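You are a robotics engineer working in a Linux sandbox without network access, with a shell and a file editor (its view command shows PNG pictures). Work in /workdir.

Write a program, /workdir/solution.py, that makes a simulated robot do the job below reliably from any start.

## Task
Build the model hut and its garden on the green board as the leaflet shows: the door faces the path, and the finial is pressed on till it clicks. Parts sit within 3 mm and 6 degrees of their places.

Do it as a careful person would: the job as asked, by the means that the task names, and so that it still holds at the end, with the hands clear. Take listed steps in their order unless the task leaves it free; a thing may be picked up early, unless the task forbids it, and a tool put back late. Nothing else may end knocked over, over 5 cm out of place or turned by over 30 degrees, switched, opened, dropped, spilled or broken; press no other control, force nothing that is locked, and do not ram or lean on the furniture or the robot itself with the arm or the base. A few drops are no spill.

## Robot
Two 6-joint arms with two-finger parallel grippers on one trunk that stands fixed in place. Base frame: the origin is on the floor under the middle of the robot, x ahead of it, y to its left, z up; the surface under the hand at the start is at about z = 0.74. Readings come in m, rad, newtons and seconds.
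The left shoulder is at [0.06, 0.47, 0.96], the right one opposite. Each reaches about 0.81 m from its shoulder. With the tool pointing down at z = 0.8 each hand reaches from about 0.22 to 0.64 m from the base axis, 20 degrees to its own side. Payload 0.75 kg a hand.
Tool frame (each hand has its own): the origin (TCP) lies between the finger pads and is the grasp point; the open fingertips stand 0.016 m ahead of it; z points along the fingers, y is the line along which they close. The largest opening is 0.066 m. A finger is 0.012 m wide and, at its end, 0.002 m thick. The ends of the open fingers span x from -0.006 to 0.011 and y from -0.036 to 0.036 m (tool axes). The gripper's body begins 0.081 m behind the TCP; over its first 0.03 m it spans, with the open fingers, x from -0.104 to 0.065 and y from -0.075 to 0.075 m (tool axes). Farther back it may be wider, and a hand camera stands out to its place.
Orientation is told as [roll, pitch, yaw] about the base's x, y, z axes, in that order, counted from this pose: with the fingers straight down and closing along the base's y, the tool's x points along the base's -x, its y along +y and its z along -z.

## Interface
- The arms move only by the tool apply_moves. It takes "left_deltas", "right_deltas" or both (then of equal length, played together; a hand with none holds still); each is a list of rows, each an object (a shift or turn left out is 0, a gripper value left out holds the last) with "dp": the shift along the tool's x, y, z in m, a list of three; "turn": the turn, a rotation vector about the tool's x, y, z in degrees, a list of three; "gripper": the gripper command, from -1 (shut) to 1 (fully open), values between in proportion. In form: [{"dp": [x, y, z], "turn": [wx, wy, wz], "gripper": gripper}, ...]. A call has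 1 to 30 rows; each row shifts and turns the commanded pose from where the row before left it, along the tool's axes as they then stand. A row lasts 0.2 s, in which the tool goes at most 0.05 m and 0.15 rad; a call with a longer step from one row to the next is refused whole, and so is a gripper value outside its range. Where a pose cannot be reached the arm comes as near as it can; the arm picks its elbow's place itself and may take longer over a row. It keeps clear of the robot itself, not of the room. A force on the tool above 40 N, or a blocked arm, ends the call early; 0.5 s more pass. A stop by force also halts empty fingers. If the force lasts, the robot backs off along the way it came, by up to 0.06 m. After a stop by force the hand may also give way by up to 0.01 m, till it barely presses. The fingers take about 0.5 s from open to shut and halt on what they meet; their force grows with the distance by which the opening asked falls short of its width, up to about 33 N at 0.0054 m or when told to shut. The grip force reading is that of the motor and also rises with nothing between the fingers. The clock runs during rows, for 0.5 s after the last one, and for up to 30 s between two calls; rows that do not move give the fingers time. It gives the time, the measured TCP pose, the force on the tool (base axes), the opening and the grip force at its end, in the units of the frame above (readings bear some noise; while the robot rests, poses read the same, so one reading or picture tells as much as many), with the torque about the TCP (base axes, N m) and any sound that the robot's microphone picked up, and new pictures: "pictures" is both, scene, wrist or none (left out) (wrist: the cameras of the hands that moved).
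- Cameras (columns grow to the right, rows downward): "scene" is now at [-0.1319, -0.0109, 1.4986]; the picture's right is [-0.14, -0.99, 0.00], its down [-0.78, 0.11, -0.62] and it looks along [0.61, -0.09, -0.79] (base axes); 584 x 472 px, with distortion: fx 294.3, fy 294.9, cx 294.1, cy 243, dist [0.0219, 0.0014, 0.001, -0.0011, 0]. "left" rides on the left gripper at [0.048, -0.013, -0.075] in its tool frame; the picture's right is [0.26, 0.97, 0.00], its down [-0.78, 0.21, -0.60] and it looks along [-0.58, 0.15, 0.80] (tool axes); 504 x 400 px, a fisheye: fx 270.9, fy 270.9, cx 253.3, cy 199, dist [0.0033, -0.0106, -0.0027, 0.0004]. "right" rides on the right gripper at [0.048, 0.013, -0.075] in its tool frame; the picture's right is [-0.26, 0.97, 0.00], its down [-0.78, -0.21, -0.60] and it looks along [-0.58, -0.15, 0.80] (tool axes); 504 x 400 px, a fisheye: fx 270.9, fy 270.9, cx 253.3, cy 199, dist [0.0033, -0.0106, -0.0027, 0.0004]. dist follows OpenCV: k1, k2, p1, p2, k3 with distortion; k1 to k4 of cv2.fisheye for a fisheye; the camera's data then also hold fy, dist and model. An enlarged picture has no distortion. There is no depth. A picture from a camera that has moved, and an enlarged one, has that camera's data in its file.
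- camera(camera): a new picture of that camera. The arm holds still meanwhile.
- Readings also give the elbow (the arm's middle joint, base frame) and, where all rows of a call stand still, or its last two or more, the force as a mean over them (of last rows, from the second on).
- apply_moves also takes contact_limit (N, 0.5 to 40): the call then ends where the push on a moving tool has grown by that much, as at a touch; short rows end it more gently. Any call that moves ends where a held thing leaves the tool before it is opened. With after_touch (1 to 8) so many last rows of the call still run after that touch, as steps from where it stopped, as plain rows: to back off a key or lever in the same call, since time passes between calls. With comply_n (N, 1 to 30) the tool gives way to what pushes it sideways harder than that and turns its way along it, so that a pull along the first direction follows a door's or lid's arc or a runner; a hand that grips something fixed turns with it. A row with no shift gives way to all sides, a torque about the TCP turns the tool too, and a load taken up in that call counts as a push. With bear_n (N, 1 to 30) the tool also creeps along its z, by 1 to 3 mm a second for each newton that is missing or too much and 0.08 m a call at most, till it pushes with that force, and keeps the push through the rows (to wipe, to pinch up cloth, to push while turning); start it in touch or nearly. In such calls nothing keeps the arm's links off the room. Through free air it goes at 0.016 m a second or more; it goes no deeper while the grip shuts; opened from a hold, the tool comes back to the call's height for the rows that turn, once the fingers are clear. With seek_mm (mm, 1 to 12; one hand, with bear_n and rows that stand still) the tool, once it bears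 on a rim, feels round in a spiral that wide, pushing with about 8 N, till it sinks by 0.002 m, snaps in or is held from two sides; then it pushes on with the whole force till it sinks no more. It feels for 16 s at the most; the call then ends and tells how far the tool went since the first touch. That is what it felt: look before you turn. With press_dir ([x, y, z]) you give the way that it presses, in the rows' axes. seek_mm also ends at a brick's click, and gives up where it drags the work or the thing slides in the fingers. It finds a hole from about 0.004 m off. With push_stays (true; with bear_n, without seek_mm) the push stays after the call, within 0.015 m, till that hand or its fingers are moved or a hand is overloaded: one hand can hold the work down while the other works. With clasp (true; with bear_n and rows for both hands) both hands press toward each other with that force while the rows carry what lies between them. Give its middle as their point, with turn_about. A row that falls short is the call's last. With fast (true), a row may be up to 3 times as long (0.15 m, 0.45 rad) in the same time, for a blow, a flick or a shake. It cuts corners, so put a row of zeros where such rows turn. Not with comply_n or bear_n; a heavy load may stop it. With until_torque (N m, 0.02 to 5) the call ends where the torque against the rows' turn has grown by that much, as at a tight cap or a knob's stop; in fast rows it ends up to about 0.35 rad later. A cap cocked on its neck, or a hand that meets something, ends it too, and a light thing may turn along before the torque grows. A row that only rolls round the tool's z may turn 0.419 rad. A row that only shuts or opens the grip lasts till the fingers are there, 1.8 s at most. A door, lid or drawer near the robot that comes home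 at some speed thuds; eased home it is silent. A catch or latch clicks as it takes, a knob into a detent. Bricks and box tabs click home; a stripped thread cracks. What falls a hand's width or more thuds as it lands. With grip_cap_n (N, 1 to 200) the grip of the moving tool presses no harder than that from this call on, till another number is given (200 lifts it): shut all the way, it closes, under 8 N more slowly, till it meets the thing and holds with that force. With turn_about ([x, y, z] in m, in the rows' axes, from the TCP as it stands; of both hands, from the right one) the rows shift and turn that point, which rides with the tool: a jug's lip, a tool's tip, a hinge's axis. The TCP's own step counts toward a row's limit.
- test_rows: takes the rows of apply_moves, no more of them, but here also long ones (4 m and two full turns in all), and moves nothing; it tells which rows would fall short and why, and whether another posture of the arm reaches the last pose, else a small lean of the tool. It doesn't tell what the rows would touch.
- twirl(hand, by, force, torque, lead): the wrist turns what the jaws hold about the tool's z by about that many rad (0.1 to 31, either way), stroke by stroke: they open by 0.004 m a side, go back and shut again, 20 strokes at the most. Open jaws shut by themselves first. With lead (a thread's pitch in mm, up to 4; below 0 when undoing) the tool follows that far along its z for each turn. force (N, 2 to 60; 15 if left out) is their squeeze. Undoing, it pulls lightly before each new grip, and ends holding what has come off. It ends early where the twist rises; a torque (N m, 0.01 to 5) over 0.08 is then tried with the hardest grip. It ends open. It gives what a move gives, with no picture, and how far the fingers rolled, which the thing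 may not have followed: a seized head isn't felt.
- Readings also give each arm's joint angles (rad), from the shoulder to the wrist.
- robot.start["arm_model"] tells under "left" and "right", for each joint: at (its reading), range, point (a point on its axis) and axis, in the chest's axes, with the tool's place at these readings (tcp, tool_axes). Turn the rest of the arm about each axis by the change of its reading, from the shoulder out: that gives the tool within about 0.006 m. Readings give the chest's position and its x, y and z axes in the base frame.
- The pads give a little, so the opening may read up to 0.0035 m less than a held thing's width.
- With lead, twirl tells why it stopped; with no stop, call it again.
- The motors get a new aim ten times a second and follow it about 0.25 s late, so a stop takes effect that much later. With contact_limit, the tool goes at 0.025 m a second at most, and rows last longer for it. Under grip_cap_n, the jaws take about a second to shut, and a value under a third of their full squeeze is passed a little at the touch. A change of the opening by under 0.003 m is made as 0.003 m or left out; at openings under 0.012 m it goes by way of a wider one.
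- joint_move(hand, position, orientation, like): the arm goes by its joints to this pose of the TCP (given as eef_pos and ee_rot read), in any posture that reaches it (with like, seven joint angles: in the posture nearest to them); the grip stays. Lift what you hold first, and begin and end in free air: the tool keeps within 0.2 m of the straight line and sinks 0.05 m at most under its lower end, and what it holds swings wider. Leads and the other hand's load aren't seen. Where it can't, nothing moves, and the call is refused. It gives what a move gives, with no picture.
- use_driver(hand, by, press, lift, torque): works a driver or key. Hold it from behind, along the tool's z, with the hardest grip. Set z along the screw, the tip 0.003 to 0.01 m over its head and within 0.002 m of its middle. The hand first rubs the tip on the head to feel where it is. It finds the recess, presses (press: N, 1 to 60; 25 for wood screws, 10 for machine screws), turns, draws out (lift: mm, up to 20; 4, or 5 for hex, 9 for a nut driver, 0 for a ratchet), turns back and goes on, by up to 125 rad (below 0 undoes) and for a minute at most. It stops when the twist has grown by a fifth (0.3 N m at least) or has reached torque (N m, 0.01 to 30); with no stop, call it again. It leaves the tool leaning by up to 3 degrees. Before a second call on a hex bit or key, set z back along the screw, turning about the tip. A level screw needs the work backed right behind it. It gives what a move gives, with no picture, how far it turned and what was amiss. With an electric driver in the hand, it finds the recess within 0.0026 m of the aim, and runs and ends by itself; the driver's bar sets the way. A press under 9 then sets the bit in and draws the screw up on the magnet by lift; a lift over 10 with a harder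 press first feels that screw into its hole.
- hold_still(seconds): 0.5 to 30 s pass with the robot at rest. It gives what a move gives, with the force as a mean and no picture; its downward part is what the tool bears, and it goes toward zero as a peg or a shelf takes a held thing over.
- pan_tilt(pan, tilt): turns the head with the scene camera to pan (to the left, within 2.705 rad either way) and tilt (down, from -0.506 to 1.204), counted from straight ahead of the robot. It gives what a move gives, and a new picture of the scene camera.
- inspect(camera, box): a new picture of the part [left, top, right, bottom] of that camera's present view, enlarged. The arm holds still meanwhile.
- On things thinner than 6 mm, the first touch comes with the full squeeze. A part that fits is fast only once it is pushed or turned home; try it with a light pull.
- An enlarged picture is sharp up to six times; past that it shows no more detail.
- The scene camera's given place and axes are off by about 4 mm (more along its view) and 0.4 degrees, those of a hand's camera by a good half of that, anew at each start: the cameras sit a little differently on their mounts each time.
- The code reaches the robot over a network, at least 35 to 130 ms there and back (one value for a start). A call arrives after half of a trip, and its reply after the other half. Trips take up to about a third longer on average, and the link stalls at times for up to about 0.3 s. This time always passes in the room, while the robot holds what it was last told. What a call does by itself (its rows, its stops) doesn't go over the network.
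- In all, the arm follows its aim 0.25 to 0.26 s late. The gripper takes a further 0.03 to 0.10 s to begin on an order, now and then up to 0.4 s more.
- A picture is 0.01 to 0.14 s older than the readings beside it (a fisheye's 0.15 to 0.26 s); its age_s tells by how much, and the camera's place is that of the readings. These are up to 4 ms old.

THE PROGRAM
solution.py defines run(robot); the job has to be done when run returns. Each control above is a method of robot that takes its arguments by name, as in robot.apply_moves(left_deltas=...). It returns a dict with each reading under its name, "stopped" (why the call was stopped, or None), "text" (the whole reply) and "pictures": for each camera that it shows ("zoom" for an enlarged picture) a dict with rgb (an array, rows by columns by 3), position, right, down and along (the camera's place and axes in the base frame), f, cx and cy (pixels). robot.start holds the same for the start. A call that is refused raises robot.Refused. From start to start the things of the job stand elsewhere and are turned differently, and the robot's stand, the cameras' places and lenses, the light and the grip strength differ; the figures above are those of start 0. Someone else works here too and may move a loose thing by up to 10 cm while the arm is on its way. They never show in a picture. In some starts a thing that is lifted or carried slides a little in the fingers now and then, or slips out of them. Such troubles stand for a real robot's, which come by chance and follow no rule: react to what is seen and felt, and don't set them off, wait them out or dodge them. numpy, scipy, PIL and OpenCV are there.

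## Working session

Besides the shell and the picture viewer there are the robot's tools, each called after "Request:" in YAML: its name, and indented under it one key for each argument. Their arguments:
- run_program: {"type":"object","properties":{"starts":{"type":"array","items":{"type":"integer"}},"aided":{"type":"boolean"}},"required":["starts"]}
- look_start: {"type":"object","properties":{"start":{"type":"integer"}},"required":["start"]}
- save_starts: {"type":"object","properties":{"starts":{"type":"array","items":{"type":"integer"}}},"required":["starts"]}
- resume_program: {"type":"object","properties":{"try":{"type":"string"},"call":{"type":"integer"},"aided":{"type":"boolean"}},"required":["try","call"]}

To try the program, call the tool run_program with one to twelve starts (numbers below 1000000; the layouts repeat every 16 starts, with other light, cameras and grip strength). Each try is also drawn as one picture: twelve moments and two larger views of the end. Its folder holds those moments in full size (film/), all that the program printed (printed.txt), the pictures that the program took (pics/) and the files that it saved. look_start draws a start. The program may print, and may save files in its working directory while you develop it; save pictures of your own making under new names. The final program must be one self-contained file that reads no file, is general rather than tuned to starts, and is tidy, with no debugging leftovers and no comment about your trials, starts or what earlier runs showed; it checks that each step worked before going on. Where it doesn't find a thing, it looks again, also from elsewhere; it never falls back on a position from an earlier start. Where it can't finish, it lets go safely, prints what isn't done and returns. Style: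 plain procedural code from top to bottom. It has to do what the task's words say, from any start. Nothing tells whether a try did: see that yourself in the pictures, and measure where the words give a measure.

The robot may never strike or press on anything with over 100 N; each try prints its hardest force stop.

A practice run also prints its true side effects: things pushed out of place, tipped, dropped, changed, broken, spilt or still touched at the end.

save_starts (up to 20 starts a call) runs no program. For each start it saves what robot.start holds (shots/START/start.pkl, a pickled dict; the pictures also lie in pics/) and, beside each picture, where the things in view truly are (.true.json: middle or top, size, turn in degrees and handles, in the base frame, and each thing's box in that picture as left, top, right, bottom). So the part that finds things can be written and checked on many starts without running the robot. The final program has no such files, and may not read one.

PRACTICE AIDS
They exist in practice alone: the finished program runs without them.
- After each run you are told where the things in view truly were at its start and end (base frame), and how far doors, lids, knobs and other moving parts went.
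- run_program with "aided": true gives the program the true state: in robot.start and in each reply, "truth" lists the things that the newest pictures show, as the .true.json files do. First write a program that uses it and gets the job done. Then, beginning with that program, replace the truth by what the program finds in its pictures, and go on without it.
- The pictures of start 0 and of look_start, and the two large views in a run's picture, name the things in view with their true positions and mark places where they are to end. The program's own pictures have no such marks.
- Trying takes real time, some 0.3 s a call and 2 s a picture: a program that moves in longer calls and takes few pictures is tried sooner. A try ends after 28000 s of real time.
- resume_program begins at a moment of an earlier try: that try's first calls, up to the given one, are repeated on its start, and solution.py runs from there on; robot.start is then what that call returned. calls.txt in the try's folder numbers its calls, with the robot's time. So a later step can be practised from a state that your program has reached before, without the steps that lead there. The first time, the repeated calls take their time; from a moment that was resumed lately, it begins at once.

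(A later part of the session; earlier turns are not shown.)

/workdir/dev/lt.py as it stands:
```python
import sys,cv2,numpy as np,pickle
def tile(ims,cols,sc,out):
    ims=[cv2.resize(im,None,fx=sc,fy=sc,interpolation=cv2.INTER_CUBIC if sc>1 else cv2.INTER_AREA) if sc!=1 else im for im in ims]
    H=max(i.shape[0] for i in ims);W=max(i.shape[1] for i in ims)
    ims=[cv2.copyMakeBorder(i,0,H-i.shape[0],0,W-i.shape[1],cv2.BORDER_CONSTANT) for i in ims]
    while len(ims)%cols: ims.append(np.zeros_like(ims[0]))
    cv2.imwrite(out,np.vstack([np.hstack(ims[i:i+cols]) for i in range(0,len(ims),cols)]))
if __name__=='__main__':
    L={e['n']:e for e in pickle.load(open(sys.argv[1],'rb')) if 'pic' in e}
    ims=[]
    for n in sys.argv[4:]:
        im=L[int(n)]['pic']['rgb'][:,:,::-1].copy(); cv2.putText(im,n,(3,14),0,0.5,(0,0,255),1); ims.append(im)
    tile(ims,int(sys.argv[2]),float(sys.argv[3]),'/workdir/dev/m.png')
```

```bash
cd /workdir; cat src/h_handle.py src/z_run.py dev/hooks.py dev/e14.py dev/s.py dev/v.py dev/mk.sh dev/p1.py
```

```text
# ---------------------------------------------------------------- looking from close by

def shaken(world, thing, shift, turn):
    """Allows for a thing having slid on what it stands on (mm, degrees)."""
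    loosen(world, thing, doubt((shift, shift, 0.0), (0.0, 0.0, turn)))


def slid(world, arm, shift, turn):
    """Allows for the held part having slid between the pads (mm, degrees)."""
    part = arm['holds']
    loosen(world, part, adjoint(inverse(part['T'])) @ doubt(shift * np.array([1, 0.1, 1]), turn * np.array([0.15, 1, 0.15])))


def root_of(thing):
    return thing if thing['parent'] is None else root_of(thing['parent'])


def look(world, arm, needed, point, radius):
    """Looks at a spot with the hand's camera and the scene camera; tells whether the needed things are there."""
    views = [take(world, arm['camera']), take(world, arm['camera'], point, radius), take(world, world['head'], point, 0.14)]
    cover = world['cover'].copy()
    for more in (3.0, 8.0, 0.0):
        if fit(world, views, known(world), needed):
            return True
        for thing in needed:
            slid(world, arm, more, 2 * more) if thing is arm['holds'] else shaken(world, thing, more, more)
    world['cover'] = cover
    return False


def glide(world, arm, goal, point, above, pace=4.0):
    """Creeps up or down till a point of the hand is a height above where the goal has it, keeping over the goal."""
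    for _ in range(4 + int(abs(error_of(arm, goal, point)[2] + above) / (pace * MM))):
        shift = error_of(arm, goal, point)[:3] + UP * above
        if abs(shift[2]) < 0.7 * MM:
            break
        shift[2] = np.clip(shift[2], -pace * MM, pace * MM)
        if not creep(world, arm, shift, point):
            return False
    return True


def line_up(world, arm, goal, above):
    """Brings the hand over the goal. It comes from higher up and a little rolled, so that all joints are under way."""
    over = shifted(goal, UP * above)
    if length(error_of(arm, over, np.zeros(3))[3:]) > 1.5 * DEG or length(error_of(arm, over, np.zeros(3))[:2]) > 4 * MM:
        height = max(placed(arm['hand'])[2, 3] - over[2, 3], 4 * MM)
        if not follow(world, arm, straight(arm, placed(arm['hand']), shifted(over, UP * height)), 15.0):
            return False
    before = shifted(over, UP * 5 * MM) @ pose(turn=rot_z(1.5 * DEG))
    return follow(world, arm, straight(arm, placed(arm['hand']), before) + [None, true_joints(arm, over)], 10.0)


# ---------------------------------------------------------------- taking a part

def holding(arm):
    return arm['holds'] is not None and abs(arm['opening'] - arm['width'] + 1) < 3


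def pick(world, arm, part, grip, width):
    """Takes a part and lifts it clear of its holder."""
    base, centre = root_of(part), np.zeros(3)
    if not (set_grip(world, arm, opening_for(width)) and travel(world, arm, shifted(placed(part) @ grip, UP * (HOVER + 0.01)))):
        return False
    shaken(world, base, 1.0, 0.3)
    if not (look(world, arm, [part], middle_of(part), part['reach'] + 0.02) and line_up(world, arm, placed(part) @ grip, 0.014)
            and look(world, arm, [part], middle_of(part), part['reach'] + 0.01)):
        return False
    goal = placed(part) @ grip
    if not glide(world, arm, goal, centre, 0.0, 5.0):
        return False
    for _ in range(3):
        error = error_of(arm, goal, centre)[:3]
        if abs(error @ goal[:3, 1]) > 0.6 * MM or length(error) > 1.8 * MM:
            creep(world, arm, error, centre)
    set_grip(world, arm, 0.0)
    if abs(arm['opening'] - width + 1) > 3:
        return False
    off = step_of(inverse(placed(arm['hand'])) @ placed(part) @ grip) * (1, 0, 1, 0, 1, 0)
    put(world, part, arm['hand'], step_pose(off) @ inverse(grip), adjoint(grip) @ doubt((1.2, 0.3, 1.2), (0.4, 1.5, 0.6)))
    arm.update(holds=part, width=width)
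    goal = placed(arm['hand'])
    lifted = (glide(world, arm, goal, part['T'][:3, 3], 0.018, 5.0)
              and follow(world, arm, straight(arm, placed(arm['hand']), shifted(goal, UP * HOVER)), 15.0))
    shaken(world, base, 2.0, 0.7)
    return lifted and holding(arm) and look(world, arm, [part], middle_of(part), part['reach'] + 0.01)


# ---------------------------------------------------------------- setting a part in its place

def mouth_of(step):
    """The part's pose where it begins to enter. Posts that guide it count as they really stand."""
    T = shifted(seat_of(step), UP * step['depth'])
    if not step['guides']:
        return T
    due = np.array([T[:3, 3] + 0.79 * (seat_of(guide) - T)[:3, 3] * (1, 1, 0) for guide in step['guides']])
    off = np.array([carry(placed(guide['part']) @ inverse(seat_of(guide)), point) for guide, point in zip(step['guides'], due)]) - due
    arms = due - due.mean(0)
    turn = np.cross(arms, off)[:, 2].sum() / (arms ** 2).sum()
    return pose(T[:3, 3] + off.mean(0), rot_z(turn) @ T[:3, :3])


PUSHES = (0.0, 1.0, 2.5, 2.5, 2.5, 4.0)


def sink(world, arm, goal, foot, depth):
    """Comes down softly on the mouth and goes on into it, pressing a little harder while the part doesn't move.
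    Gives the way that is left."""
    for _ in range(8):
        shift = error_of(arm, goal, foot)[:3]
        if shift[2] > -1.5 * MM:
            break
        shift[2] = -2 * MM if shift[2] < -5 * MM or length(shift[:2]) < 0.8 * MM else -1 * MM
        creep(world, arm, shift, foot)
    stuck, inside = 0, False
    while True:
        shift = error_of(arm, goal, foot)[:3]
        left = depth - shift[2]
        if shift[2] > 3.5 * MM and not inside:
            inside, goal, shift = True, shifted(goal, -shift * (1, 1, 0)), shift * UP
        if left < -4 * MM or stuck >= (2 if left < 2 * MM else len(PUSHES)):
            return left
        down = 1.5 * MM if stuck else np.clip(left + 1.5 * MM, 3 * MM, (6 if inside else 3) * MM)
        aside = shift * (1, 1, 0) * (0.5 if inside else 1.0) + rot_z(2.1 * stuck)[:, 0] * 0.7 * MM * (stuck > 2)
        moved = creep(world, arm, aside - UP * down, foot, PUSHES[stuck]) and error_of(arm, goal, foot)[2] - shift[2] > 0.7 * MM
        stuck = 0 if moved else stuck + 1


def miss_of(step, part):
    """How far a part's foot is beside its seat and above it, and by how much the part is turned or leans."""
    T = inverse(seat_of(step)) @ placed(part)
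    period = SYMMETRY.get(part['name'], 2 * np.pi)
    return length(T[:2, 3]), T[2, 3], max(lean(T), abs(wrapped(heading(T), period)) if period else 0.0)


def seated(step, part):
    beside, above, turn = miss_of(step, part)
    return beside < (3 if step['depth'] else 15) * MM and abs(above) < 4.5 * MM and turn < 6 * DEG


DITHER = [np.zeros(3)] * 2 + [rot_z(2.4 * k)[:, 0] * 0.3 * np.sqrt(k + 2) * MM for k in range(10)]


def insert(world, arm, step, spin):
    """Brings the held part to its mouth and into it."""
    part, base = arm['holds'], step['base']
    for aside in DITHER:
        line_up(world, arm, shifted(mouth_of(step), aside) @ spin @ inverse(part['T']), 0.007)
        shaken(world, root_of(base), 0.4, 0.1)
        slid(world, arm, 0.4, 0.5)
        if not (holding(arm) and look(world, arm, [part, base], mouth_of(step)[:3, 3], step['view'])):
            return False
        goal, foot = shifted(mouth_of(step), aside) @ spin @ inverse(part['T']), part['T'][:3, 3]
        if sink(world, arm, goal, foot, step['depth']) < 3 * MM:
            creep(world, arm, np.zeros(3), foot)
            slid(world, arm, 1.5, 1.0)
            shaken(world, root_of(base), 0.7, 0.2)
            look(world, arm, [part, base], middle_of(part), part['reach'] + 0.02)
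            if miss_of(step, part)[1] < min(0.5 * step['depth'] + 2 * MM, 6 * MM):
                return True
        glide(world, arm, goal, foot, 0.006, 8.0)
        for guide in step['guides']:
            shaken(world, guide['part'], 0.15, 0.5)
    return False


def release(world, arm, base):
    """Opens the fingers and takes the hand away, straight up."""
    part, arm['holds'] = arm['holds'], None
    put(world, part, base, inverse(placed(base)) @ placed(part), doubt((1, 1, 1.5), 1.5))
    set_grip(world, arm, opening_for(arm['width']))
    T = placed(arm['hand'])
    follow(world, arm, straight(arm, T, shifted(T, UP * HOVER)), 15.0)
    shaken(world, root_of(base), 1.0, 0.3)


def place(world, arm, step):
    """Takes the held part to its place; tells whether it sits there."""
    part, base = arm['holds'], step['base']
    grip = inverse(part['T'])
    options = ranked(arm, part['name'], seat_of(step), grip, step['depth'] + 0.02)
    at = best_end(world, arm, part, options, grip, opening_for(arm['width']), obstacles(world, arm))[1]
    spin = inverse(seat_of(step)) @ (options[0][1] if at is None else at)
    if not travel(world, arm, shifted(mouth_of(step), UP * 0.025) @ spin @ grip):
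        return False
    shaken(world, root_of(base), 1.5, 0.5)
    slid(world, arm, 1.5, 2.0)
    if not (holding(arm) and look(world, arm, [part, base], mouth_of(step)[:3, 3], step['view'] + 0.02)
            and insert(world, arm, step, spin)):
        return False
    release(world, arm, base)
    put(world, part, base, step['T'], doubt((0.7, 0.7, 1.0), (0.5, 0.5, 1.5)))
    return look(world, arm, [part, base], middle_of(part), part['reach'] + 0.02) and seated(step, part)


def press(world, finial):
    """Presses on the finial's shoulders with the fingertips, harder and harder; tells whether it clicked."""
    tip, choices = UP * FINGERTIP * MM, []
    for arm in world['arms']:
        for tilt in np.radians(np.arange(-42, 43, 6)):
            grip = pose(np.array([-6 * np.tan(tilt), 0, 20.5]) * MM, pointing(0, tilt, 0)) @ pose(-tip)
            cost, at = ranked(arm, 'finial', placed(finial), grip, 0.03)[0]
            away = length(placed(arm['hand'])[:3, 3] - at[:3, 3]) + 0.1 * length(vector_of(arm['T'][:3, :3].T @ (at @ grip)[:3, :3]))
            choices.append((cost + (tilt / 0.4) ** 2 + away, arm, inverse(placed(finial)) @ at @ grip))
    _, arm, grip = min(choices, key=lambda choice: choice[0])
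    park(world, without(world['arms'], arm)[0])
    travel(world, arm, shifted(placed(finial) @ grip, UP * 0.035))
    set_grip(world, arm, 12.0)
    line_up(world, arm, placed(finial) @ grip, 0.018)
    shaken(world, world['board'], 1.0, 0.3)
    if not look(world, arm, [finial], middle_of(finial), 0.035):
        return False
    goal = placed(finial) @ grip
    glide(world, arm, goal, tip, 0.001)
    for push in (2, 6, 10, 14, 18, 22, 26):
        if 'snap' in world['sounds'] or not creep(world, arm, error_of(arm, goal, tip)[:3] * (1, 1, 0) - UP * MM, tip, push):
            break
    for push in (push / 2, 0):
        creep(world, arm, error_of(arm, goal, tip)[:3] * (1, 1, 0), tip, push)
    glide(world, arm, goal, tip, 0.03, 8.0)
    return 'snap' in world['sounds']


# ---------------------------------------------------------------- the job

def loose_parts(world, name):
    used = [step['part'] for step in world['steps']]
    return [part for part in without(world['parts'], *used) if part['name'] == name and part['found']]


def bring(world, step):
    """Moves a part of the step's kind to its seat or, if no hand can do that well, to a spot where the other takes over."""
    part = min(loose_parts(world, step['name']), key=lambda part: any(part['parent'] is tray for tray in world['trays']))
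    cost, arm, grip, width = plan(world, part, placed(part), seat_of(step), step['depth'])
    target, base = step, step['base']
    if cost > 2.5:
        under, spot, first = plan_via(world, part, seat_of(step), step['depth'], cost - 0.5)
        if spot is not None:
            target, base = make_step(part['name'], world['board'], inverse(placed(world['board'])) @ spot, 0.0), under
            cost, arm, grip, width = first
    if arm is None:
        return False
    park(world, without(world['arms'], arm)[0])
    if not (pick(world, arm, part, grip, width) and place(world, arm, target)):
        return False
    attach(world, part, base)
    target['part'] = part
    return True


def build(world):
    for step in world['steps']:
        while step['part'] is None:
            if not bring(world, step):
                return
        if step['name'] == 'finial' and 'snap' not in world['sounds']:
            press(world, step['part']) or press(world, step['part'])


def run(robot):
    world = make_world(robot)
    for arm in world['arms']:
        park(world, arm)
    survey(world)
    for arm in world['arms'][::-1]:
        park(world, without(world['arms'], arm)[0])
        calibrate(world, arm)
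    world['steps'] = make_steps(world)
    build(world)
    if all(arm['holds'] is None for arm in world['arms']):
        for arm in world['arms']:
            park(world, arm)
    missing = [step['name'] for step in world['steps'] if step['part'] is None]
    if 'snap' not in world['sounds']:
        missing.append('click of the finial')
    print('Not done: ' + ', '.join(missing) if missing else 'The hut and its garden are built.')


# ======== dev hooks
import pickle, time, traceback, os
np.set_printoptions(linewidth=200,suppress=True,precision=2)
def fmt(v,p=1): return '['+' '.join(('%.'+str(p)+'f')%x for x in np.ravel(v))+']'
def sd(T):
    s=step_of(T); return fmt(s[:3]*1e3)+fmt(s[3:]/DEG)
DBG={'n':0,'log':open('log.txt','w'),'t':0,'calls':0,'steps':[]}
def log(*a): print('%d c%d t%.0f'%(DBG['n'],DBG['calls'],DBG['t']),*a,file=DBG['log'],flush=True)
def overlay(view,groups,sc=1.0,label=''):
    im=np.clip(view['rgb'][:,:,::-1],0,255).astype(np.uint8).copy()
    cs,_=cv2.findContours(view['hidden'].copy(),cv2.RETR_LIST,cv2.CHAIN_APPROX_SIMPLE)
    cv2.drawContours(im,cs,-1,(255,128,0),1)
    for e in groups:
        if e['view'] is not view or not len(e['owner']): continue
        sp=pixels(view,edge_places(e)); like=e.get('like',np.ones(len(sp)))*(np.abs(e.get('miss',0))<0.9*e['grain'])
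        for p,l,c in zip(sp,like,e['coloured']):
            cv2.circle(im,tuple((p*16).astype(int)),13,((255,0,0) if c else (255,255,0)) if l>0.2 else ((0,0,255) if c else (255,0,255)),-1,cv2.LINE_AA,4)
    cv2.putText(im,label,(3,16),0,0.55,(0,0,255),2)
    return im
_all_edges=all_edges
def all_edges(*a):
    DBG['groups']=_all_edges(*a); return DBG['groups']
_fit=fit
def fit(world,views,things,needed=(),least=0.5,**k):
    t=time.process_time(); before=[placed(x) for x in needed]
    r=world.pop('robot'); keep=pickle.dumps((world,[{**v,'rgb':v['rgb'].astype(np.uint8),'log':None,'blurred':{}} for v in views],things,needed,least)); world['robot']=r
    ok=_fit(world,views,things,needed,least,**k)
    if (not ok or any(x['share']<0.6 for x in needed)) and DBG.setdefault('kept',0)<6: DBG['kept']+=1; open('k%03d.pkl'%(DBG['n']+1),'wb').write(keep)
    pass; DBG['n']+=1; t=time.process_time()-t
    for i,v in enumerate(views): cv2.imwrite('f%03d_%d.jpg'%(DBG['n'],i),overlay(v,DBG['groups'],1,'%d %s'%(DBG['n'],ok)),[1,88])
    log('fit',[v['camera']['parent']['name'][0] for v in views],ok,'%.1fs'%t,' '.join('%s %.2f/%d %s'%(x['name'],x['share'],x['count'],sd(inverse(b)@placed(x))) for x,b in zip(needed,before)),'|',*['%s=%.2f/%d'%(x['name'][:8],x['share'],x['count']) for x in known(world) if x['count']>=15 and x['share']<0.35])
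    return ok
class Spy:
    def __init__(s,robot): s.r=robot; s.start=robot.start; s.Refused=robot.Refused
    def __getattr__(s,name):
        def f(**k):
            r=getattr(s.r,name)(**k); DBG['rows']=k; DBG['calls']+=1; DBG['t']=r.get('t',DBG['t'])
            odd=[l for l in r['text'].split('\n') if l and not any(l.startswith(x) for x in('left_','right_','chest','head','t:','left joints allow','right joints allow'))] if name=='apply_moves' else []
            if r.get('stopped') or odd: log('REPLY',r.get('stopped'),odd,[(k,r[k]) for k in r if not k.startswith(('left','right','chest','head','t','pict','stopped'))])
            print(DBG['calls'],name,r['text'],file=DBG.setdefault('texts',open('texts.txt','a')),flush=True)
            if 'truth' in r: DBG['truth']=r['truth']
            return r
        return f
_creep=creep
def creep(world,arm,shift,point,*a,**k):
    T=placed(arm['hand']); q=arm['q']; shift=np.array(shift); lead=arm['lead']
    r=_creep(world,arm,shift,point,*a,**k)
    moved=-error_of(arm,T,point)
    log('  cr',fmt(shift*1e3),a,k or '','left',fmt((shift-moved[:3])*1e3),'sl',fmt((arm['lead']-friction_of(arm,q)[0])/friction_of(arm,q)[1]),'F',fmt(arm['force'],0),'w%.1f'%arm['opening'])
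    DBG['steps'].append((arm['name'],arm['holds'] and arm['holds']['name'],q,lead,arm['q'],arm['lead'],shift,moved,DBG['rows']))
    return r
def traced(name,before=None,after=None):
    f=globals()[name]
    def g(*a,**k):
        log('>',name,before(*a,**k) if before else '')
        r=f(*a,**k)
        log('<',name,r if not isinstance(r,float) else '%.4f'%r,after(*a,**k) if after else '')
        return r
    globals()[name]=g
er=lambda arm,goal,point=np.zeros(3): (lambda e:fmt(-e[:3]*1e3)+fmt(-e[3:]/DEG))(error_of(arm,goal,point))
traced('pick',lambda w,arm,part,grip,width:'%s %s tilt %.0f'%(arm['name'],part['name'],np.arcsin(grip[2,0])/DEG),lambda w,arm,part,grip,width:'w%.1f %s'%(arm['opening'],sd(part['T']@grip)))
traced('sink',lambda w,arm,goal,foot,d:er(arm,goal,foot),lambda w,arm,goal,foot,d:er(arm,goal,foot))
traced('press')
traced('line_up',lambda w,arm,goal,ab:er(arm,goal),lambda w,arm,goal,ab:er(arm,goal))
def _pl(w,arm,step): DBG['part']=arm['holds']; return step['name']+('' if step['depth'] else ' via')
traced('place',_pl,lambda w,arm,step:fmt(np.array(miss_of(step,DBG['part']))/(MM,MM,DEG)))
def state(world):
    for arm in world['arms']:
        s=lambda x:np.sqrt(np.diag(world['cover'])[x['slot']])*1e3
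        log(arm['name'],'dq',fmt(arm['offsets']*1e3,0),'+-',fmt(s(arm),0),'cam',sd(inverse(arm['camera']['given'])@arm['camera']['T']),'+-',fmt(s(arm['camera'])[:3]),'wob',sd(arm['hand']['T']))
    log('head',sd(inverse(world['head']['given'])@world['head']['T']),'board',sd(placed(world['board'])),'rack',sd(placed(world['trays'][0])),sd(placed(world['trays'][1])))
def dump(world,name='world.pkl'):
    r=world.pop('robot'); pickle.dump(world,open(name,'wb')); world['robot']=r
def raw(world,cam,point=None,radius=None,tag=''):
    v=take(world,cam,point,radius); DBG['n']+=1
    cv2.imwrite('f%03d_0.jpg'%DBG['n'],cv2.putText(v['rgb'][:,:,::-1].astype(np.uint8).copy(),'%d %s'%(DBG['n'],tag),(3,16),0,0.55,(0,0,255),2),[1,92]); log('raw',tag)
    return v
def resume(robot,path):
    world=pickle.load(open(path,'rb')); world['robot']=Spy(robot); return world
_bring=bring
def bring(world,step):
    dump(world,'w%d.pkl'%DBG['calls']); log('DUMP',step['name'])
    t=time.process_time(); r=_bring(world,step)
    if not r: dump(world,'fail%d.pkl'%DBG['calls']); log('!FAIL')
    return r
_run=run
def run(robot):
    try: _run(Spy(robot))
    except Exception: print(traceback.format_exc()[-700:])
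    log('END'); pickle.dump(DBG['steps'],open('steps.pkl','wb'))
def run(robot):
    world=resume(robot,'/workdir/runs/017_start2/h11.pkl'); step=world['steps'][11]; arm=world['arms'][0]
    try:
        part=arm['holds']; place(world,arm,step); step['part']=part; press(world,part); build(world)
        for arm in world['arms']: park(world,arm)
    except Exception: print(traceback.format_exc())
import sys,glob,re
full=len(sys.argv)>2
for d in sorted(glob.glob('/workdir/runs/'+sys.argv[1]+'*')):
    rows=[]; cur=None
    for l in open(d+'/log.txt'):
        w=l.split(); t=' '.join(w[3:])
        if t.startswith('> pick'):
            cur={'s':'%s %s %s:'%(w[0],w[1],t[7:].replace('left','L').replace('right','R').replace(' tilt ','/')),'odd':False,'low':1,'n':0,'name':t[7:].replace('left ','').replace('right ','')[:2]}; rows.append(cur)
        elif cur is None:
            if t.startswith('fit') and 'False' in t: print('  early F',w[0],end='')
        elif t.startswith('< pick'):
            cur['s']+=' '+w[6] if w[5]=='True' else ' PICKFAIL '+w[6]; cur['odd']|=w[5]!='True'
        elif t.startswith('< sink'): cur['s']+=' s%.0f'%(float(w[5])*1e3); cur['n']+=1
        elif t.startswith('< press'): cur['s']+=' press '+w[5]; cur['odd']|=w[5]!='True'
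        elif t.startswith('> place') and 'via' in t: cur['s']+=' via'; cur['name']+='v'
        elif t.startswith('< place'): cur['s']+=' '+' '.join(w[5:]); cur['odd']|=w[5]!='True'
        elif t.startswith('fit'):
            if 'False' in t: cur['s']+=' F'+w[0]; cur['odd']=True
            else: cur['low']=min([cur['low']]+[float(x) for x in re.findall(r' (\d\.\d\d)/',t)])
        elif (t.startswith('REPLY') and 'snap' not in t and not ('left the tool' in t and 'finial' in cur['s'])) or t.startswith('!'): cur['s']+=' {'+t.replace('REPLY ','')[:90]+'}'; cur['odd']=True
    print(d.split('/')[-1],' '.join(r['name']+str(r['n']) for r in rows))
    for r in rows:
        if full or r['odd'] or r['n']>3: print('   ',r['s'][:420],'low %.2f'%r['low'])
import sys,glob,cv2,os
sys.path.insert(0,'/workdir/dev')
from lt import tile
if os.path.exists('/workdir/dev/m.png'): os.remove('/workdir/dev/m.png')
d=sorted(glob.glob('/workdir/runs/'+sys.argv[1]+'*'))[-1]
fs=[f for n in sys.argv[4:] for f in sorted(glob.glob(d+'/f%03d_%s.jpg'%(int(n.split('.')[0]),n.split('.')[1] if '.' in n else '*')))]
tile([cv2.imread(f) for f in fs],int(sys.argv[2]),float(sys.argv[3]),'/workdir/dev/m.png')
#!/bin/bash
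# mk.sh [experiment file]: sources + hooks + experiment
cd /workdir; cat src/[a-z]_*.py dev/hooks.py $1 > solution.py; python3 -m py_compile solution.py
exec(open('/workdir/dev/dv.py').read())
import json
def truth_world(n):
    st=pickle.load(open(f'/workdir/shots/{n}/start.pkl','rb')); tr=json.load(open(f'/workdir/shots/{n}/pics/000_scene.true.json'))
    tr=tr['things'] if isinstance(tr,dict) else tr
    w=make_world(Fake(st,[])); w['head']['T']=pose((-0.13,0,1.5))
    g=lambda k:[t for t in tr if k in t['name']]
    P=lambda t,z:pose((t['centre'][0],t['centre'][1],z),rot_z(t['yaw']*DEG))
    w['board']['T']=P(g('board')[0],0.74)
    for k,at in (('door wall',(55,-5)),('plain wall',(55,60)),('barrel',(-55,-125))):
        if g(k): w['trays'][0]['T']=P(g(k)[0],0.74)@pose((-at[0]*MM,-at[1]*MM,0)); break
    w['trays'][1]['T']=P(g('medium')[0],0.74)@pose((0.06,0.075,0)); miss=[]
    w['leaflet']['T']=pose((w['board']['T'][0,3]+0.2,w['board']['T'][1,3],0.74),rot_z(-np.pi/2))
    for t in w['things']: t['found']=True
    for p in miss: p['found']=False
    return w
if __name__=='__main__':
  for n in map(int,sys.argv[1:]):
    w=truth_world(n); out=[]; t=time.time(); free=list(w['parts'])
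    for st in make_steps(w):
        part=[p for p in free if p['name']==st['name']][0]; free=without(free,part)
        d=lambda c,arm,G,width:'XX' if arm is None else '%s%d%s(%.1f)'%(arm['name'][0],round(np.arcsin(G[2,0])/DEG),'e' if width==52 else '',c)
        if part['found']:
            p=plan(w,part,placed(part),seat_of(st),st['depth']); txt=d(*p)
            if p[0]>2.5:
                base,spot,first=plan_via(w,part,seat_of(st),st['depth'],p[0]-0.5)
                if spot is not None: txt+='>'+d(*first)+'@%s'%('B' if base else 'T')+d(*plan(w,part,spot,seat_of(st),st['depth']))
                else: txt+='['+d(*plan(w,part,pose((0.3,0,0.9)),seat_of(st),st['depth']))+']'
                out.append(st['name'][0]+st['name'][-1]+':'+txt)
        part['parent'],part['T'],part['found']=st['base'],st['T'],True
    print(n,'%.0fs'%(time.time()-t),' '.join(out),flush=True)
```

```bash
cd /workdir; python3 dev/s.py 021; ls runs/021_start33 | head -30; ls runs/021_start33/film; cat dev/dv.py dev/p2.py dev/c1.py
```

```text
021_start32 po1 po1 po1 pov1 po1 do1 wiv2 wi1 wi1 pl1 la1 me1 sm1 fi1 tr1 wi1 sm1 fe1 fev1 fe1 fe12
    113 c762 L finial/-24: w22.6 s-1 F119 F120 True [0.2 -0.8 0.0] press False F124 press True low 0.67
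    132 c918 R wide crown/-12: w55.0 s1 F138 True [2.0 0.2 0.2] low 0.56
    140 c971 R small crown/-6: w37.8 s2 F146 True [1.8 0.7 0.2] low 0.69
    169 c1174 R fence/-42: w5.1 s9 s8 s8 s7 s6 s6 s6 s4 s4 s4 s4 s4 False [0.4 16.6 0.7] {!FAIL} low 0.61
021_start33 po1 po1 po1 po1 do1 wi1 wi1 pl1 la1 me1 sm1 fi1 trv1 tr1 wiv1 wi1 sm2 fe1 fev1 fe2 fev1 fe2 bav1 ba1
    76 c486 R large roof/-18: F77 F78 w26.8 s1 True [1.3 0.8 0.4] low 0.75
021_start34 po1 po1 po1 po1 do1 wi2 wi1 pl1 la1 me1 sm1 fi1 tr1 wi1 sm1 fe1 fe1 fe1 ba1
    84 c552 R medium roof/-36: w26.6 s1 F90 True [0.3 0.0 0.3] low 0.75
    99 c658 L finial/-12: w23.0 F104 s-0 True [0.6 -0.2 0.0] press True low 0.56
    122 c834 R small crown/-12: w38.9 s2 F128 True [1.2 -0.7 0.1] low 0.52
021_start35 po1 po1 po1 po1 do1 wi1 wi1 pl1 la1
    55 c309 L window wall/-36: w4.9 s0 F61 F62 F63 True [0.3 0.4 0.7] low 0.82
    78 c487 R large roof/-12: w26.8 s0 False [3.3 0.4 0.3] {!FAIL} low 0.75
021_start36 po1 po1 po1 po1 do1 wi10 wi1 pl1 la12
    55 c304 L window wall/-12: w4.8 s23 s21 s20 s9 s5 s5 s4 s4 s4 s3 True [0.3 0.5 1.0] low 0.52
    85 c825 R large roof/-30: w27.2 s8 s8 s8 s9 s8 s9 s8 s9 s8 s9 s8 s9 False [1.0 13.6 0.7] {!FAIL} low 0.77
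021_start37 po1 po1 po1 po1 do1 wi1 wi1 pl1 la1 me1 sm1 fi1 tr1 wi1 sm4 fe1 fe1 fe1 ba1
    69 c440 L plain wall/-30: w4.7 s-0 F75 F76 F77 True [0.4 0.4 0.3] low 0.70
    114 c793 R wide crown/0: w53.0 s-0 F120 True [1.4 0.2 0.1] low 0.60
    122 c847 R small crown/-6: w37.6 s17 s17 s17 s2 F131 F133 True [1.8 0.5 0.0] low 0.58
021_start38 po1 po1 po1 po1 do1 wi1 wi1 pl7 la1 me1 sm1 fi1 tr1 wi1
    69 c452 L plain wall/-42: w4.9 s4 s4 s4 s3 s3 s3 F80 s2 F82 F83 F84 True [0.1 -0.0 0.7] low 0.67
    92 c782 R medium roof/-24: w26.8 s1 F98 True [0.1 0.4 0.3] low 0.74
    107 c890 L finial/18: w23.0 s-2 F113 F114 True [2.8 -1.3 0.2] press True low 0.67
    124 c1036 R wide crown/0: w53.2 s-0 F130 False [3.7 0.1 0.3] {!FAIL} low 0.66
021_start41 po1 po1 pov1 po1 po1 do1 wiv1
    62 c366 L window wall/0: w5.0 via s1 F69 F70 F71 False [0.0 0.0 0.0] {!FAIL} low 0.77
021_start43 po1 po1 po1 po1 do1 wi1 wi1 pl1 la0
    76 c487 R large roof/-12: {stopped in row 6 (right hand): the held thing left the tool; the commanded pose is now the} PICKFAIL w0.0 {!FAIL} low 0.80
021_start44 po1 po1 po1 po1 do1 wi1 wi1 pl1 lav3 la1 me1 smv1 sm1 fi1 tr1 wi1 sm2 fe1 fe1 fe1 ba1
    76 c477 R large roof/-12: w26.8 via s2 s2 F84 s2 True [1.9 0.4 1.1] low 0.54
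    109 c739 L small roof/-12: w12.5 s0 F115 True [0.2 -0.0 0.2] low 0.71
021_start45 po1 po1 po1 pov1 po1 do1 wiv1 wi1 wi1 pl1 la2 me1 sm1 fi1 tr1 wi1 sm1 fe1 fev1 fe1 fe1 ba0
    99 c666 R medium roof/-0: w26.7 s0 F105 True [0.3 0.3 0.4] low 0.81
    171 c1202 L barrel/0: F172 F173 F174 PICKFAIL w41.8 {!FAIL} low 1.00
021_start46 po1 po1 po1 po1 do1 wi1 wi1 pl1 la1 me1 sm1 fi1 tr1 wi1 sm1 fe1 fe1 fe1 ba1
    83 c535 R medium roof/-30: w26.9 s-0 F89 True [0.8 0.2 0.1] low 0.76
    113 c767 R wide crown/-6: w53.0 s-0 F119 True [0.1 0.4 0.1] low 0.75
    121 c817 R small crown/-12: w39.0 s1 F127 True [0.5 0.1 0.1] low 0.63
calls.txt
f001_0.jpg
f002_0.jpg
f003_0.jpg
f004_0.jpg
f005_0.jpg
f006_0.jpg
f007_0.jpg
f008_0.jpg
f009_0.jpg
f010_0.jpg
f011_0.jpg
f012_0.jpg
f013_0.jpg
f014_0.jpg
f015_0.jpg
f016_0.jpg
f017_0.jpg
f018_0.jpg
f019_0.jpg
f020_0.jpg
f021_0.jpg
f021_1.jpg
f021_2.jpg
f022_0.jpg
f022_1.jpg
f022_2.jpg
f023_0.jpg
f023_1.jpg
f023_2.jpg
00_0s.png
01_55s.png
02_119s.png
03_198s.png
04_313s.png
05_485s.png
06_750s.png
07_929s.png
08_1144s.png
09_1412s.png
10_1736s.png
11_2104s.png
import sys,glob,pickle,time
for f in sorted(glob.glob('/workdir/src/[a-y]_*.py')): exec(compile(open(f).read(),f,'exec'))
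sys.path.insert(0,'/workdir/dev')
from lt import tile
np.set_printoptions(linewidth=200,suppress=True,precision=2)
def overlay(view,groups,sc=1.5,label=''):
    im=cv2.resize(np.clip(view['rgb'][:,:,::-1],0,255).astype(np.uint8),None,fx=sc,fy=sc,interpolation=cv2.INTER_CUBIC)
    cs,_=cv2.findContours(cv2.resize(view['hidden'],None,fx=sc,fy=sc,interpolation=0),cv2.RETR_LIST,cv2.CHAIN_APPROX_SIMPLE)
    cv2.drawContours(im,cs,-1,(255,128,0),1)
    for e in groups:
        if e['view'] is not view or not len(e['owner']): continue
        sp=pixels(view,edge_places(e))
        like=e.get('like',np.ones(len(sp)))
        for p,l,c in zip(sp,like,e['coloured']):
            col=((255,0,0) if c else (255,255,0)) if l>0.3 else ((0,0,255) if c else (255,0,255))
            cv2.circle(im,tuple((((p+0.5)*sc-0.5)*16).astype(int)),14,col,-1,cv2.LINE_AA,4)
    cv2.putText(im,label,(3,16),0,0.55,(0,0,255),2)
    return im
def fmt(v,p=1): return '['+' '.join(('%.'+str(p)+'f')%x for x in np.ravel(v))+']'
def sd(T):
    s=step_of(T); return fmt(s[:3]*1e3)+'mm '+fmt(s[3:]/DEG,2)+'deg'
def start0():
    board=body('board',board_solids(),pose((0.44,-0.047,0.74),rot_z(-86*DEG)))
    rack=body('rack',rack_solids(),pose((0.395,0.255,0.74),rot_z(-90*DEG)))
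    parts=[body(k,SHAPES[k],pose(np.array([x,y,4])*MM),rack) for k,x,y in RACK]
    for k,x,y in [('large roof',0.476,-0.301),('medium roof',0.312,-0.317),('small roof',0.296,-0.456),('trunk',0.538,-0.434),('wide crown',0.406,-0.452),('small crown',0.482,-0.441)]:
        parts.append(body(k,SHAPES[k],pose((x,y,0.744),rot_z(-83*DEG))))
    stand=body('stand',stand_solids(),pose((0.538,-0.434,0.744),rot_z(-83*DEG)))
    return board,rack,stand,parts
def plot(series,label='',W=700,H=130):
    im=np.full((H,W,3),255,np.uint8); lo=min(np.min(s) for s in series); hi=max(np.max(s) for s in series)+1e-9
    st=[s for s in (0.1,0.2,0.5,1,2,5,10,20,50,100,1e3,1e4) if (hi-lo)/s<7][0]
    Y=lambda v:int(H-6-(v-lo)/(hi-lo)*(H-12))
    for g in np.arange(np.ceil(lo/st)*st,hi,st): cv2.line(im,(0,Y(g)),(W,Y(g)),(225,225,225)); cv2.putText(im,'%g'%round(g,1),(0,Y(g)+3),0,0.35,(0,0,0))
    for s,c in zip(series,[(255,0,0),(0,0,255),(0,160,0),(200,0,200)]):
        P=np.array([(int(30+i*(W-35)/max(1,len(s)-1)),Y(v)) for i,v in enumerate(s)]); cv2.polylines(im,[P],False,c,1,cv2.LINE_AA)
        for p in P: cv2.circle(im,tuple(p),2,c,-1)
    cv2.putText(im,label,(40,12),0,0.45,(0,0,0)); cv2.line(im,(0,H-1),(W,H-1),(0,0,0)); return im
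class Fake:
    """serves crops of saved pictures as zooms"""
    def __init__(s,start,pics): s.start=start; s.pics=pics
    def pan_tilt(s,**k): return {'pictures':{'scene':s.pics[0]}}
    def inspect(s,camera,box):
        w=make_view(s.pics[0],body('c',T=given_pose(s.pics[0]))); b=np.array(box,float); c=(b[:2]+b[2:])/2
        al=rays(w,c); ri=unit(np.cross(placed(w['camera'])[:3,1],al)); f=w['focal'][0]*500/(b[2]-b[0])
        pic={'rgb':np.zeros((475,584,3)),'f':f,'cx':291.5,'cy':237,'position':s.pics[0]['position'],'along':al,'right':ri,'down':np.cross(al,ri)}
        v=make_view(pic,body('c',T=given_pose(pic))); P=pic['position']+rays(v,np.mgrid[:584,:475].T.astype(float))
        im=sample(w['rgb'],pixels(w,P))
        for p in s.pics[1:]:
            z=make_view(p,body('c',T=given_pose(p))); px=pixels(z,P); m=in_sight(z,px); a=sample(z['rgb'],px)
            if m.sum()>100: im[m]=a[m]*(im[m].mean(0)/a[m].mean(0))
        pic['rgb']=np.clip(im,0,255); return {'pictures':{'zoom':pic}}
exec(open('/workdir/dev/p1.py').read().split("if __name__")[0])
def best_gap(w,part,step,grips):
    fixed=[(t,inverse(placed(t))) for t in without(known(w),part,w['leaflet'])]; out=[]
    for arm in w['arms']:
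        b=(-99,)
        for grip,width in grips:
            period=SYMMETRY.get(part['name'],2*np.pi) or np.pi/24
            for a in np.arange(0,2*np.pi-0.01,period):
                at=seat_of(step)@pose(turn=rot_z(a)); T=at@grip
                lee=min(leeway(arm,T),leeway(arm,shifted(T,UP*0.025)))
                if lee<0.02: continue
                palm,*fing=hand_pieces(arm,width+10)
                g1=clearance([palm],[T,shifted(T,UP*0.015)],fixed+[(part,inverse(at))],0.03)
                if g1<b[0]*1e-3: continue
                g2=clearance(fing,[T,shifted(T,UP*0.015)],fixed,0.03)
                if min(g1,g2+0.005)*1e3>b[0]: b=(round(min(g1,g2+0.005)*1e3,1),round(g1*1e3),round(g2*1e3),'tilt',round(np.arcsin(grip[2,0])/DEG),'w',width,'lee',round(lee,2),'hd',round(np.arctan2(T[1,2],T[0,2])/DEG))
        out.append((arm['name'][0],)+tuple(float(x) if isinstance(x,np.floating) else x for x in b))
    return out
def grips(name,high):
    for across,width,cross,low in GRIPS[name]:
        cross+=high; low+=high
        for tilt in np.radians(np.arange(-76,77,4)):
            beyond=min((cross+2*abs(np.sin(tilt))-low-5*abs(np.sin(tilt)))/np.cos(tilt),16.0)
            turn=pointing((across-90)*DEG,tilt,0); middle=UP*(low+5*abs(np.sin(tilt))+beyond*np.cos(tilt))
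            yield pose((middle+turn[:,2]*(beyond-FINGERTIP))*MM,turn),width
for n in map(int,sys.argv[1:]):
    w=truth_world(n); free=list(w['parts']); steps=make_steps(w)
    for k,st in enumerate(steps):
        part=[p for p in free if p['name']==st['name']][0]; free=without(free,part)
        if k<4 and n==7 or k>=15: print(n,k,st['name'],best_gap(w,part,st,list(grips(st['name'],4 if k>=15 else 0))),flush=True)
        if k<15 and not (k<4 and n==7): part['parent'],part['T']=st['base'],st['T']
        else: part['found']=False
exec(open('/workdir/dev/dv.py').read())
w=pickle.load(open(glob.glob('/workdir/runs/021_start32/fail*.pkl')[0],'rb'))
arm=w['arms'][1]; part=arm['holds']; st=[s for s in w['steps'] if s['part'] is None][0]
T=placed(arm['hand']); T=shifted(T,-UP*(placed(part)[2,3]-seat_of(st)[2,3]))
print('tool axes',T[:3,:3].T.round(2),'q',arm['q'].round(2),leeway(arm,T))
for nm,(piece,at) in zip(['palm','f1','f2','limb'],hand_pieces(arm,6)+[forearm_piece(arm,T)]):
    for so in piece['solids']:
        sh=shape([so]); g=[(round(gap_between(sh,t,inverse(placed(t))@T@at,0.05)*1e3),t['name']) for t in without(known(w),part)]
        print(nm,(so['middle']*1e3).round(),sorted(g)[:2])
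for s in w['steps'][8:16]: print(s['name'],sd(inverse(seat_of(s))@placed(s['part'])))
```

View /workdir/start0/pics/000_scene.png

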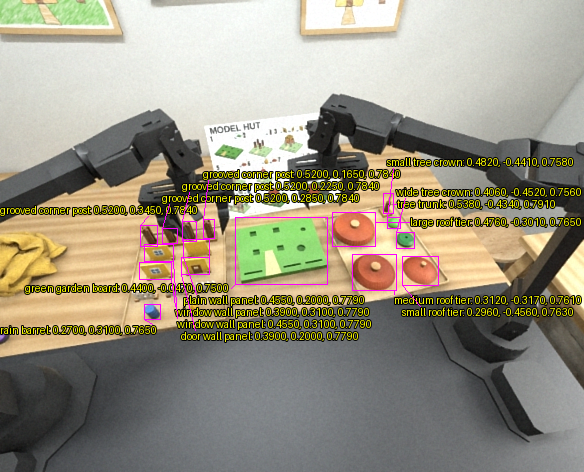

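```bash
cd /workdir; ls runs/021_start33 | grep -v '^f[0-9]\|^w[0-9]\|^k[0-9]'; ls runs/ | tail -15; ls runs/021_start33/pics | tail -3; grep -n "> press" -A22 runs/021_start46/log.txt | cut -c1-170 | head -60
```

```text
calls.txt
film
film.png
log.txt
pics
printed.txt
solution.py
steps.pkl
texts.txt
018_start2
019_start2
020_start2
021_start32
021_start33
021_start34
021_start35
021_start36
021_start37
021_start38
021_start41
021_start43
021_start44
021_start45
021_start46
998_zoom.png
999_zoom.json
999_zoom.png
513:105 c696 t1048 > press 
514-105 c698 t1055 > line_up [0.8 1.0 36.2][-0.3 0.0 0.4]
515-105 c699 t1057 < line_up True [0.2 1.6 20.2][-0.2 -0.3 -0.2]
516-106 c702 t1057 fit ['l', 'l', 's'] True 0.9s finial 0.86/112 [-0.1 -0.0 -0.1][0.0 0.0 0.0] |
517-106 c703 t1060   cr [-0.5 -1.6 -4.0] ()  left [0.1 0.4 -0.2] sl [-0.3 0.9 0.9 0.4 -0.8 -0.3] F [0 -0 4] w12.1
518-106 c704 t1062   cr [0.1 0.4 -4.0] ()  left [-0.5 1.0 1.2] sl [-0.1 0.9 -0.7 0.4 0.3 0.1] F [-8 9 -2] w12.1
519-106 c705 t1064   cr [-0.5 1.0 -4.0] ()  left [1.2 -0.5 1.1] sl [0.0 0.1 1.0 0.5 -1.0 0.4] F [7 -7 3] w12.1
520-106 c706 t1065   cr [1.2 -0.5 -4.0] ()  left [0.3 -0.3 1.0] sl [0.6 0.5 1.2 0.8 -0.9 0.2] F [4 -5 4] w12.1
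521-106 c707 t1068 REPLY None ['heard: snap'] [('heard', 'snap')]
522-106 c707 t1068   cr [0.3 -0.3 -1.0] (2,)  left [-5.4 2.3 -6.0] sl [0.2 1.9 1.3 0.4 -0.7 -0.1] F [-4 5 7] w12.1
523-106 c708 t1069   cr [-5.4 2.3 -0.0] (3.0,)  left [-0.6 -0.3 -0.2] sl [-2.0 -0.3 1.6 0.1 0.9 -0.2] F [12 -11 2] w11.7
524-106 c709 t1071   cr [-0.6 -0.3 -0.0] (0,)  left [1.7 0.4 -0.1] sl [-0.2 0.1 0.2 -0.4 1.0 -0.4] F [1 -1 -1] w12.1
525-106 c710 t1073   cr [1.7 0.4 8.0] ()  left [0.5 1.9 -1.0] sl [0.3 0.8 -1.0 -0.5 0.8 0.2] F [-10 10 -3] w12.1
526-106 c711 t1074   cr [0.5 1.9 8.0] ()  left [-1.3 -0.6 -0.5] sl [0.3 0.3 -1.0 -0.7 0.9 -0.1] F [-7 7 -4] w12.1
527-106 c712 t1076   cr [-1.3 -0.6 5.9] ()  left [-1.5 -0.6 -1.6] sl [-0.2 0.3 -1.0 -0.2 0.9 -0.5] F [-6 7 -5] w12.1
528-106 c713 t1078   cr [-1.5 -0.6 -1.6] ()  left [0.3 0.5 -1.7] sl [-0.6 0.0 -0.7 -0.7 0.6 0.4] F [-2 3 -4] w12.1
529-106 c714 t1080   cr [0.3 0.5 -1.7] ()  left [0.0 0.7 -2.1] sl [0.2 0.3 -0.9 -0.2 0.2 0.1] F [-6 6 -4] w12.1
530-106 c715 t1081   cr [0.0 0.7 -2.1] ()  left [0.4 -0.8 1.6] sl [0.6 -0.6 1.0 -0.2 -0.8 0.1] F [11 -13 2] w12.1
531-106 c715 t1081 < press True 
532-106 c715 t1081 DUMP trunk
533-106 c716 t1087 > pick right trunk tilt -6
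534-107 c721 t1095 fit ['r', 'r', 's'] True 0.3s trunk 0.96/150 [-0.2 -0.3 0.0][0.0 -0.0 0.1] |
535-107 c721 t1095 > line_up [-1.1 2.0 38.7][-0.4 0.5 0.3]
```

```bash
cd /workdir; sed -n 704,712p runs/021_start46/calls.txt | cut -c1-260; grep -n "^707 " -A16 runs/021_start46/texts.txt | cut -c1-150 | grep -v right_ ; grep -n "^706 " -A8 runs/021_start46/texts.txt | cut -c1-150| grep -v right_; for s in 33 34 37 44 45; do grep "> press" -A20 runs/021_start$s/log.txt | grep -B3 -A1 snap | cut -c12-150; echo; done
```

```text
704 1062.1 s apply_moves
705 1063.7 s apply_moves
706 1065.4 s apply_moves
707 1067.5 s apply_moves
708 1069.4 s apply_moves
709 1071.0 s apply_moves
710 1072.7 s apply_moves
711 1074.5 s apply_moves
712 1076.2 s apply_moves
10140:707 apply_moves t: 1067.5
10141-left_eef_pos: [0.4104, 0.1012, 0.9388]
10142-left_ee_rot: [0.021, 0.01, -1.515]
10143-left_force: [-0.8, 0.5, 9.1]
10144-left_mean force: [-4.43, 4.58, 6.98]
10145-left_moment: [0.15, 0.19, 0.0]
10146-left_gripper_width: 0.0121
10147-left_grasp_force: 0.1
10148-left_joint angles: [0.82, 0.564, 0.0, 1.15, -0.024, 1.421, -0.691]
10149-left_elbow: [0.204, 0.3161, 1.182]
10117:706 apply_moves t: 1065.4
10118-left_eef_pos: [0.405, 0.1036, 0.9338]
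10119-left_ee_rot: [0.007, 0.026, -1.522]
10120-left_force: [3.5, -4.6, 3.9]
10121-left_mean force: [4.23, -5.12, 3.94]
10122-left_moment: [0.16, 0.25, 0.02]
10123-left_gripper_width: 0.0121
10124-left_grasp_force: 0.0
10125-left_joint angles: [0.824, 0.562, 0.0, 1.171, -0.023, 1.424, -0.695]
032   cr [0.4 -0.5 -1.0] (10,)  left [0.4 -0.4 -1.0] sl [-0.1 0.7 1.9 -0.9 -0.9 -0.3] F [8 -10 7] w12.5
034   cr [0.4 -0.4 -1.0] (14,)  left [0.6 -0.8 0.1] sl [0.7 1.9 3.8 -0.7 -0.5 -0.7] F [9 -11 15] w13.3
036   cr [0.6 -0.8 -1.0] (18,)  left [0.7 -0.8 -1.0] sl [-0.6 2.1 3.2 -0.0 -0.0 -0.5] F [5 -5 13] w13.3
037 REPLY None ['heard: snap'] [('heard', 'snap')]
037   cr [0.7 -0.8 -1.0] (22,)  left [1.0 -0.8 0.4] sl [-1.0 3.5 5.7 0.1 -0.7 0.1] F [9 -9 24] w13.1

076   cr [-0.3 -0.2 -4.0] ()  left [-0.3 0.8 -1.2] sl [-0.6 0.7 1.1 1.0 -1.0 -0.0] F [4 -3 5] w11.9
078   cr [-0.3 0.8 -4.0] ()  left [0.0 0.5 0.3] sl [0.0 0.6 1.2 1.0 -0.9 0.4] F [5 -5 5] w11.9
079   cr [0.0 0.5 -1.6] ()  left [0.0 0.2 -0.1] sl [0.8 1.2 -0.5 0.3 -0.2 0.1] F [-11 11 0] w11.9
081 REPLY None ['heard: snap'] [('heard', 'snap')]
081   cr [0.0 0.2 -1.0] (2,)  left [0.3 -0.3 -3.6] sl [-0.4 0.7 1.4 0.2 -0.8 0.4] F [5 -5 5] w12.2

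061   cr [0.1 -0.3 -1.0] (6,)  left [1.3 -1.4 0.0] sl [-0.9 0.1 1.9 0.8 -0.7 -0.1] F [16 -16 6] w12.3
063   cr [1.3 -1.4 -1.0] (10,)  left [1.0 -1.0 -1.1] sl [-0.6 1.0 0.5 0.2 -1.0 0.0] F [-3 4 3] w12.5
064   cr [1.0 -1.0 -1.0] (14,)  left [1.4 -1.9 1.1] sl [-0.8 2.2 3.8 1.3 -0.4 -0.0] F [9 -9 16] w13.5
066 REPLY None ['heard: snap'] [('heard', 'snap')]
066   cr [1.4 -1.9 -1.0] (18,)  left [1.8 -2.1 0.2] sl [-1.0 2.7 4.4 1.5 -0.4 -0.0] F [9 -9 18] w14.1

253   cr [0.3 -0.4 -1.0] (6,)  left [-0.0 -0.1 -1.2] sl [-0.9 -0.0 -0.0 0.4 -0.9 0.1] F [3 -2 -0] w11.7
255   cr [-0.0 -0.1 -1.0] (10,)  left [0.2 -0.3 0.5] sl [-0.9 1.2 3.0 1.2 -0.9 -0.1] F [16 -10 12] w12.7
256   cr [0.2 -0.3 -1.0] (14,)  left [1.1 -0.9 0.0] sl [-0.9 1.7 3.6 0.9 -0.7 -0.2] F [14 -10 15] w13.3
258 REPLY None ['heard: snap'] [('heard', 'snap')]
258   cr [1.1 -0.9 -1.0] (18,)  left [1.9 -1.6 0.7] sl [-0.8 2.5 4.5 1.5 -0.7 0.0] F [13 -8 19] w14.0

195   cr [0.0 0.3 -1.0] (6,)  left [0.3 -0.2 -1.0] sl [0.6 -0.2 0.7 -0.6 -0.9 -0.1] F [8 9 2] w11.9
197   cr [0.3 -0.2 -1.0] (10,)  left [0.4 -0.3 0.4] sl [-0.1 1.3 3.2 -0.6 -0.7 -0.7] F [11 13 12] w13.0
198   cr [0.4 -0.3 -1.0] (14,)  left [0.4 -0.2 -1.1] sl [-0.2 1.5 2.4 -0.3 0.2 0.0] F [4 5 9] w13.0
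200 REPLY None ['heard: snap'] [('heard', 'snap')]
200   cr [0.4 -0.2 -1.0] (18,)  left [1.5 0.9 1.6] sl [-1.0 2.4 4.4 0.3 -0.1 0.2] F [9 11 17] w13.8
```

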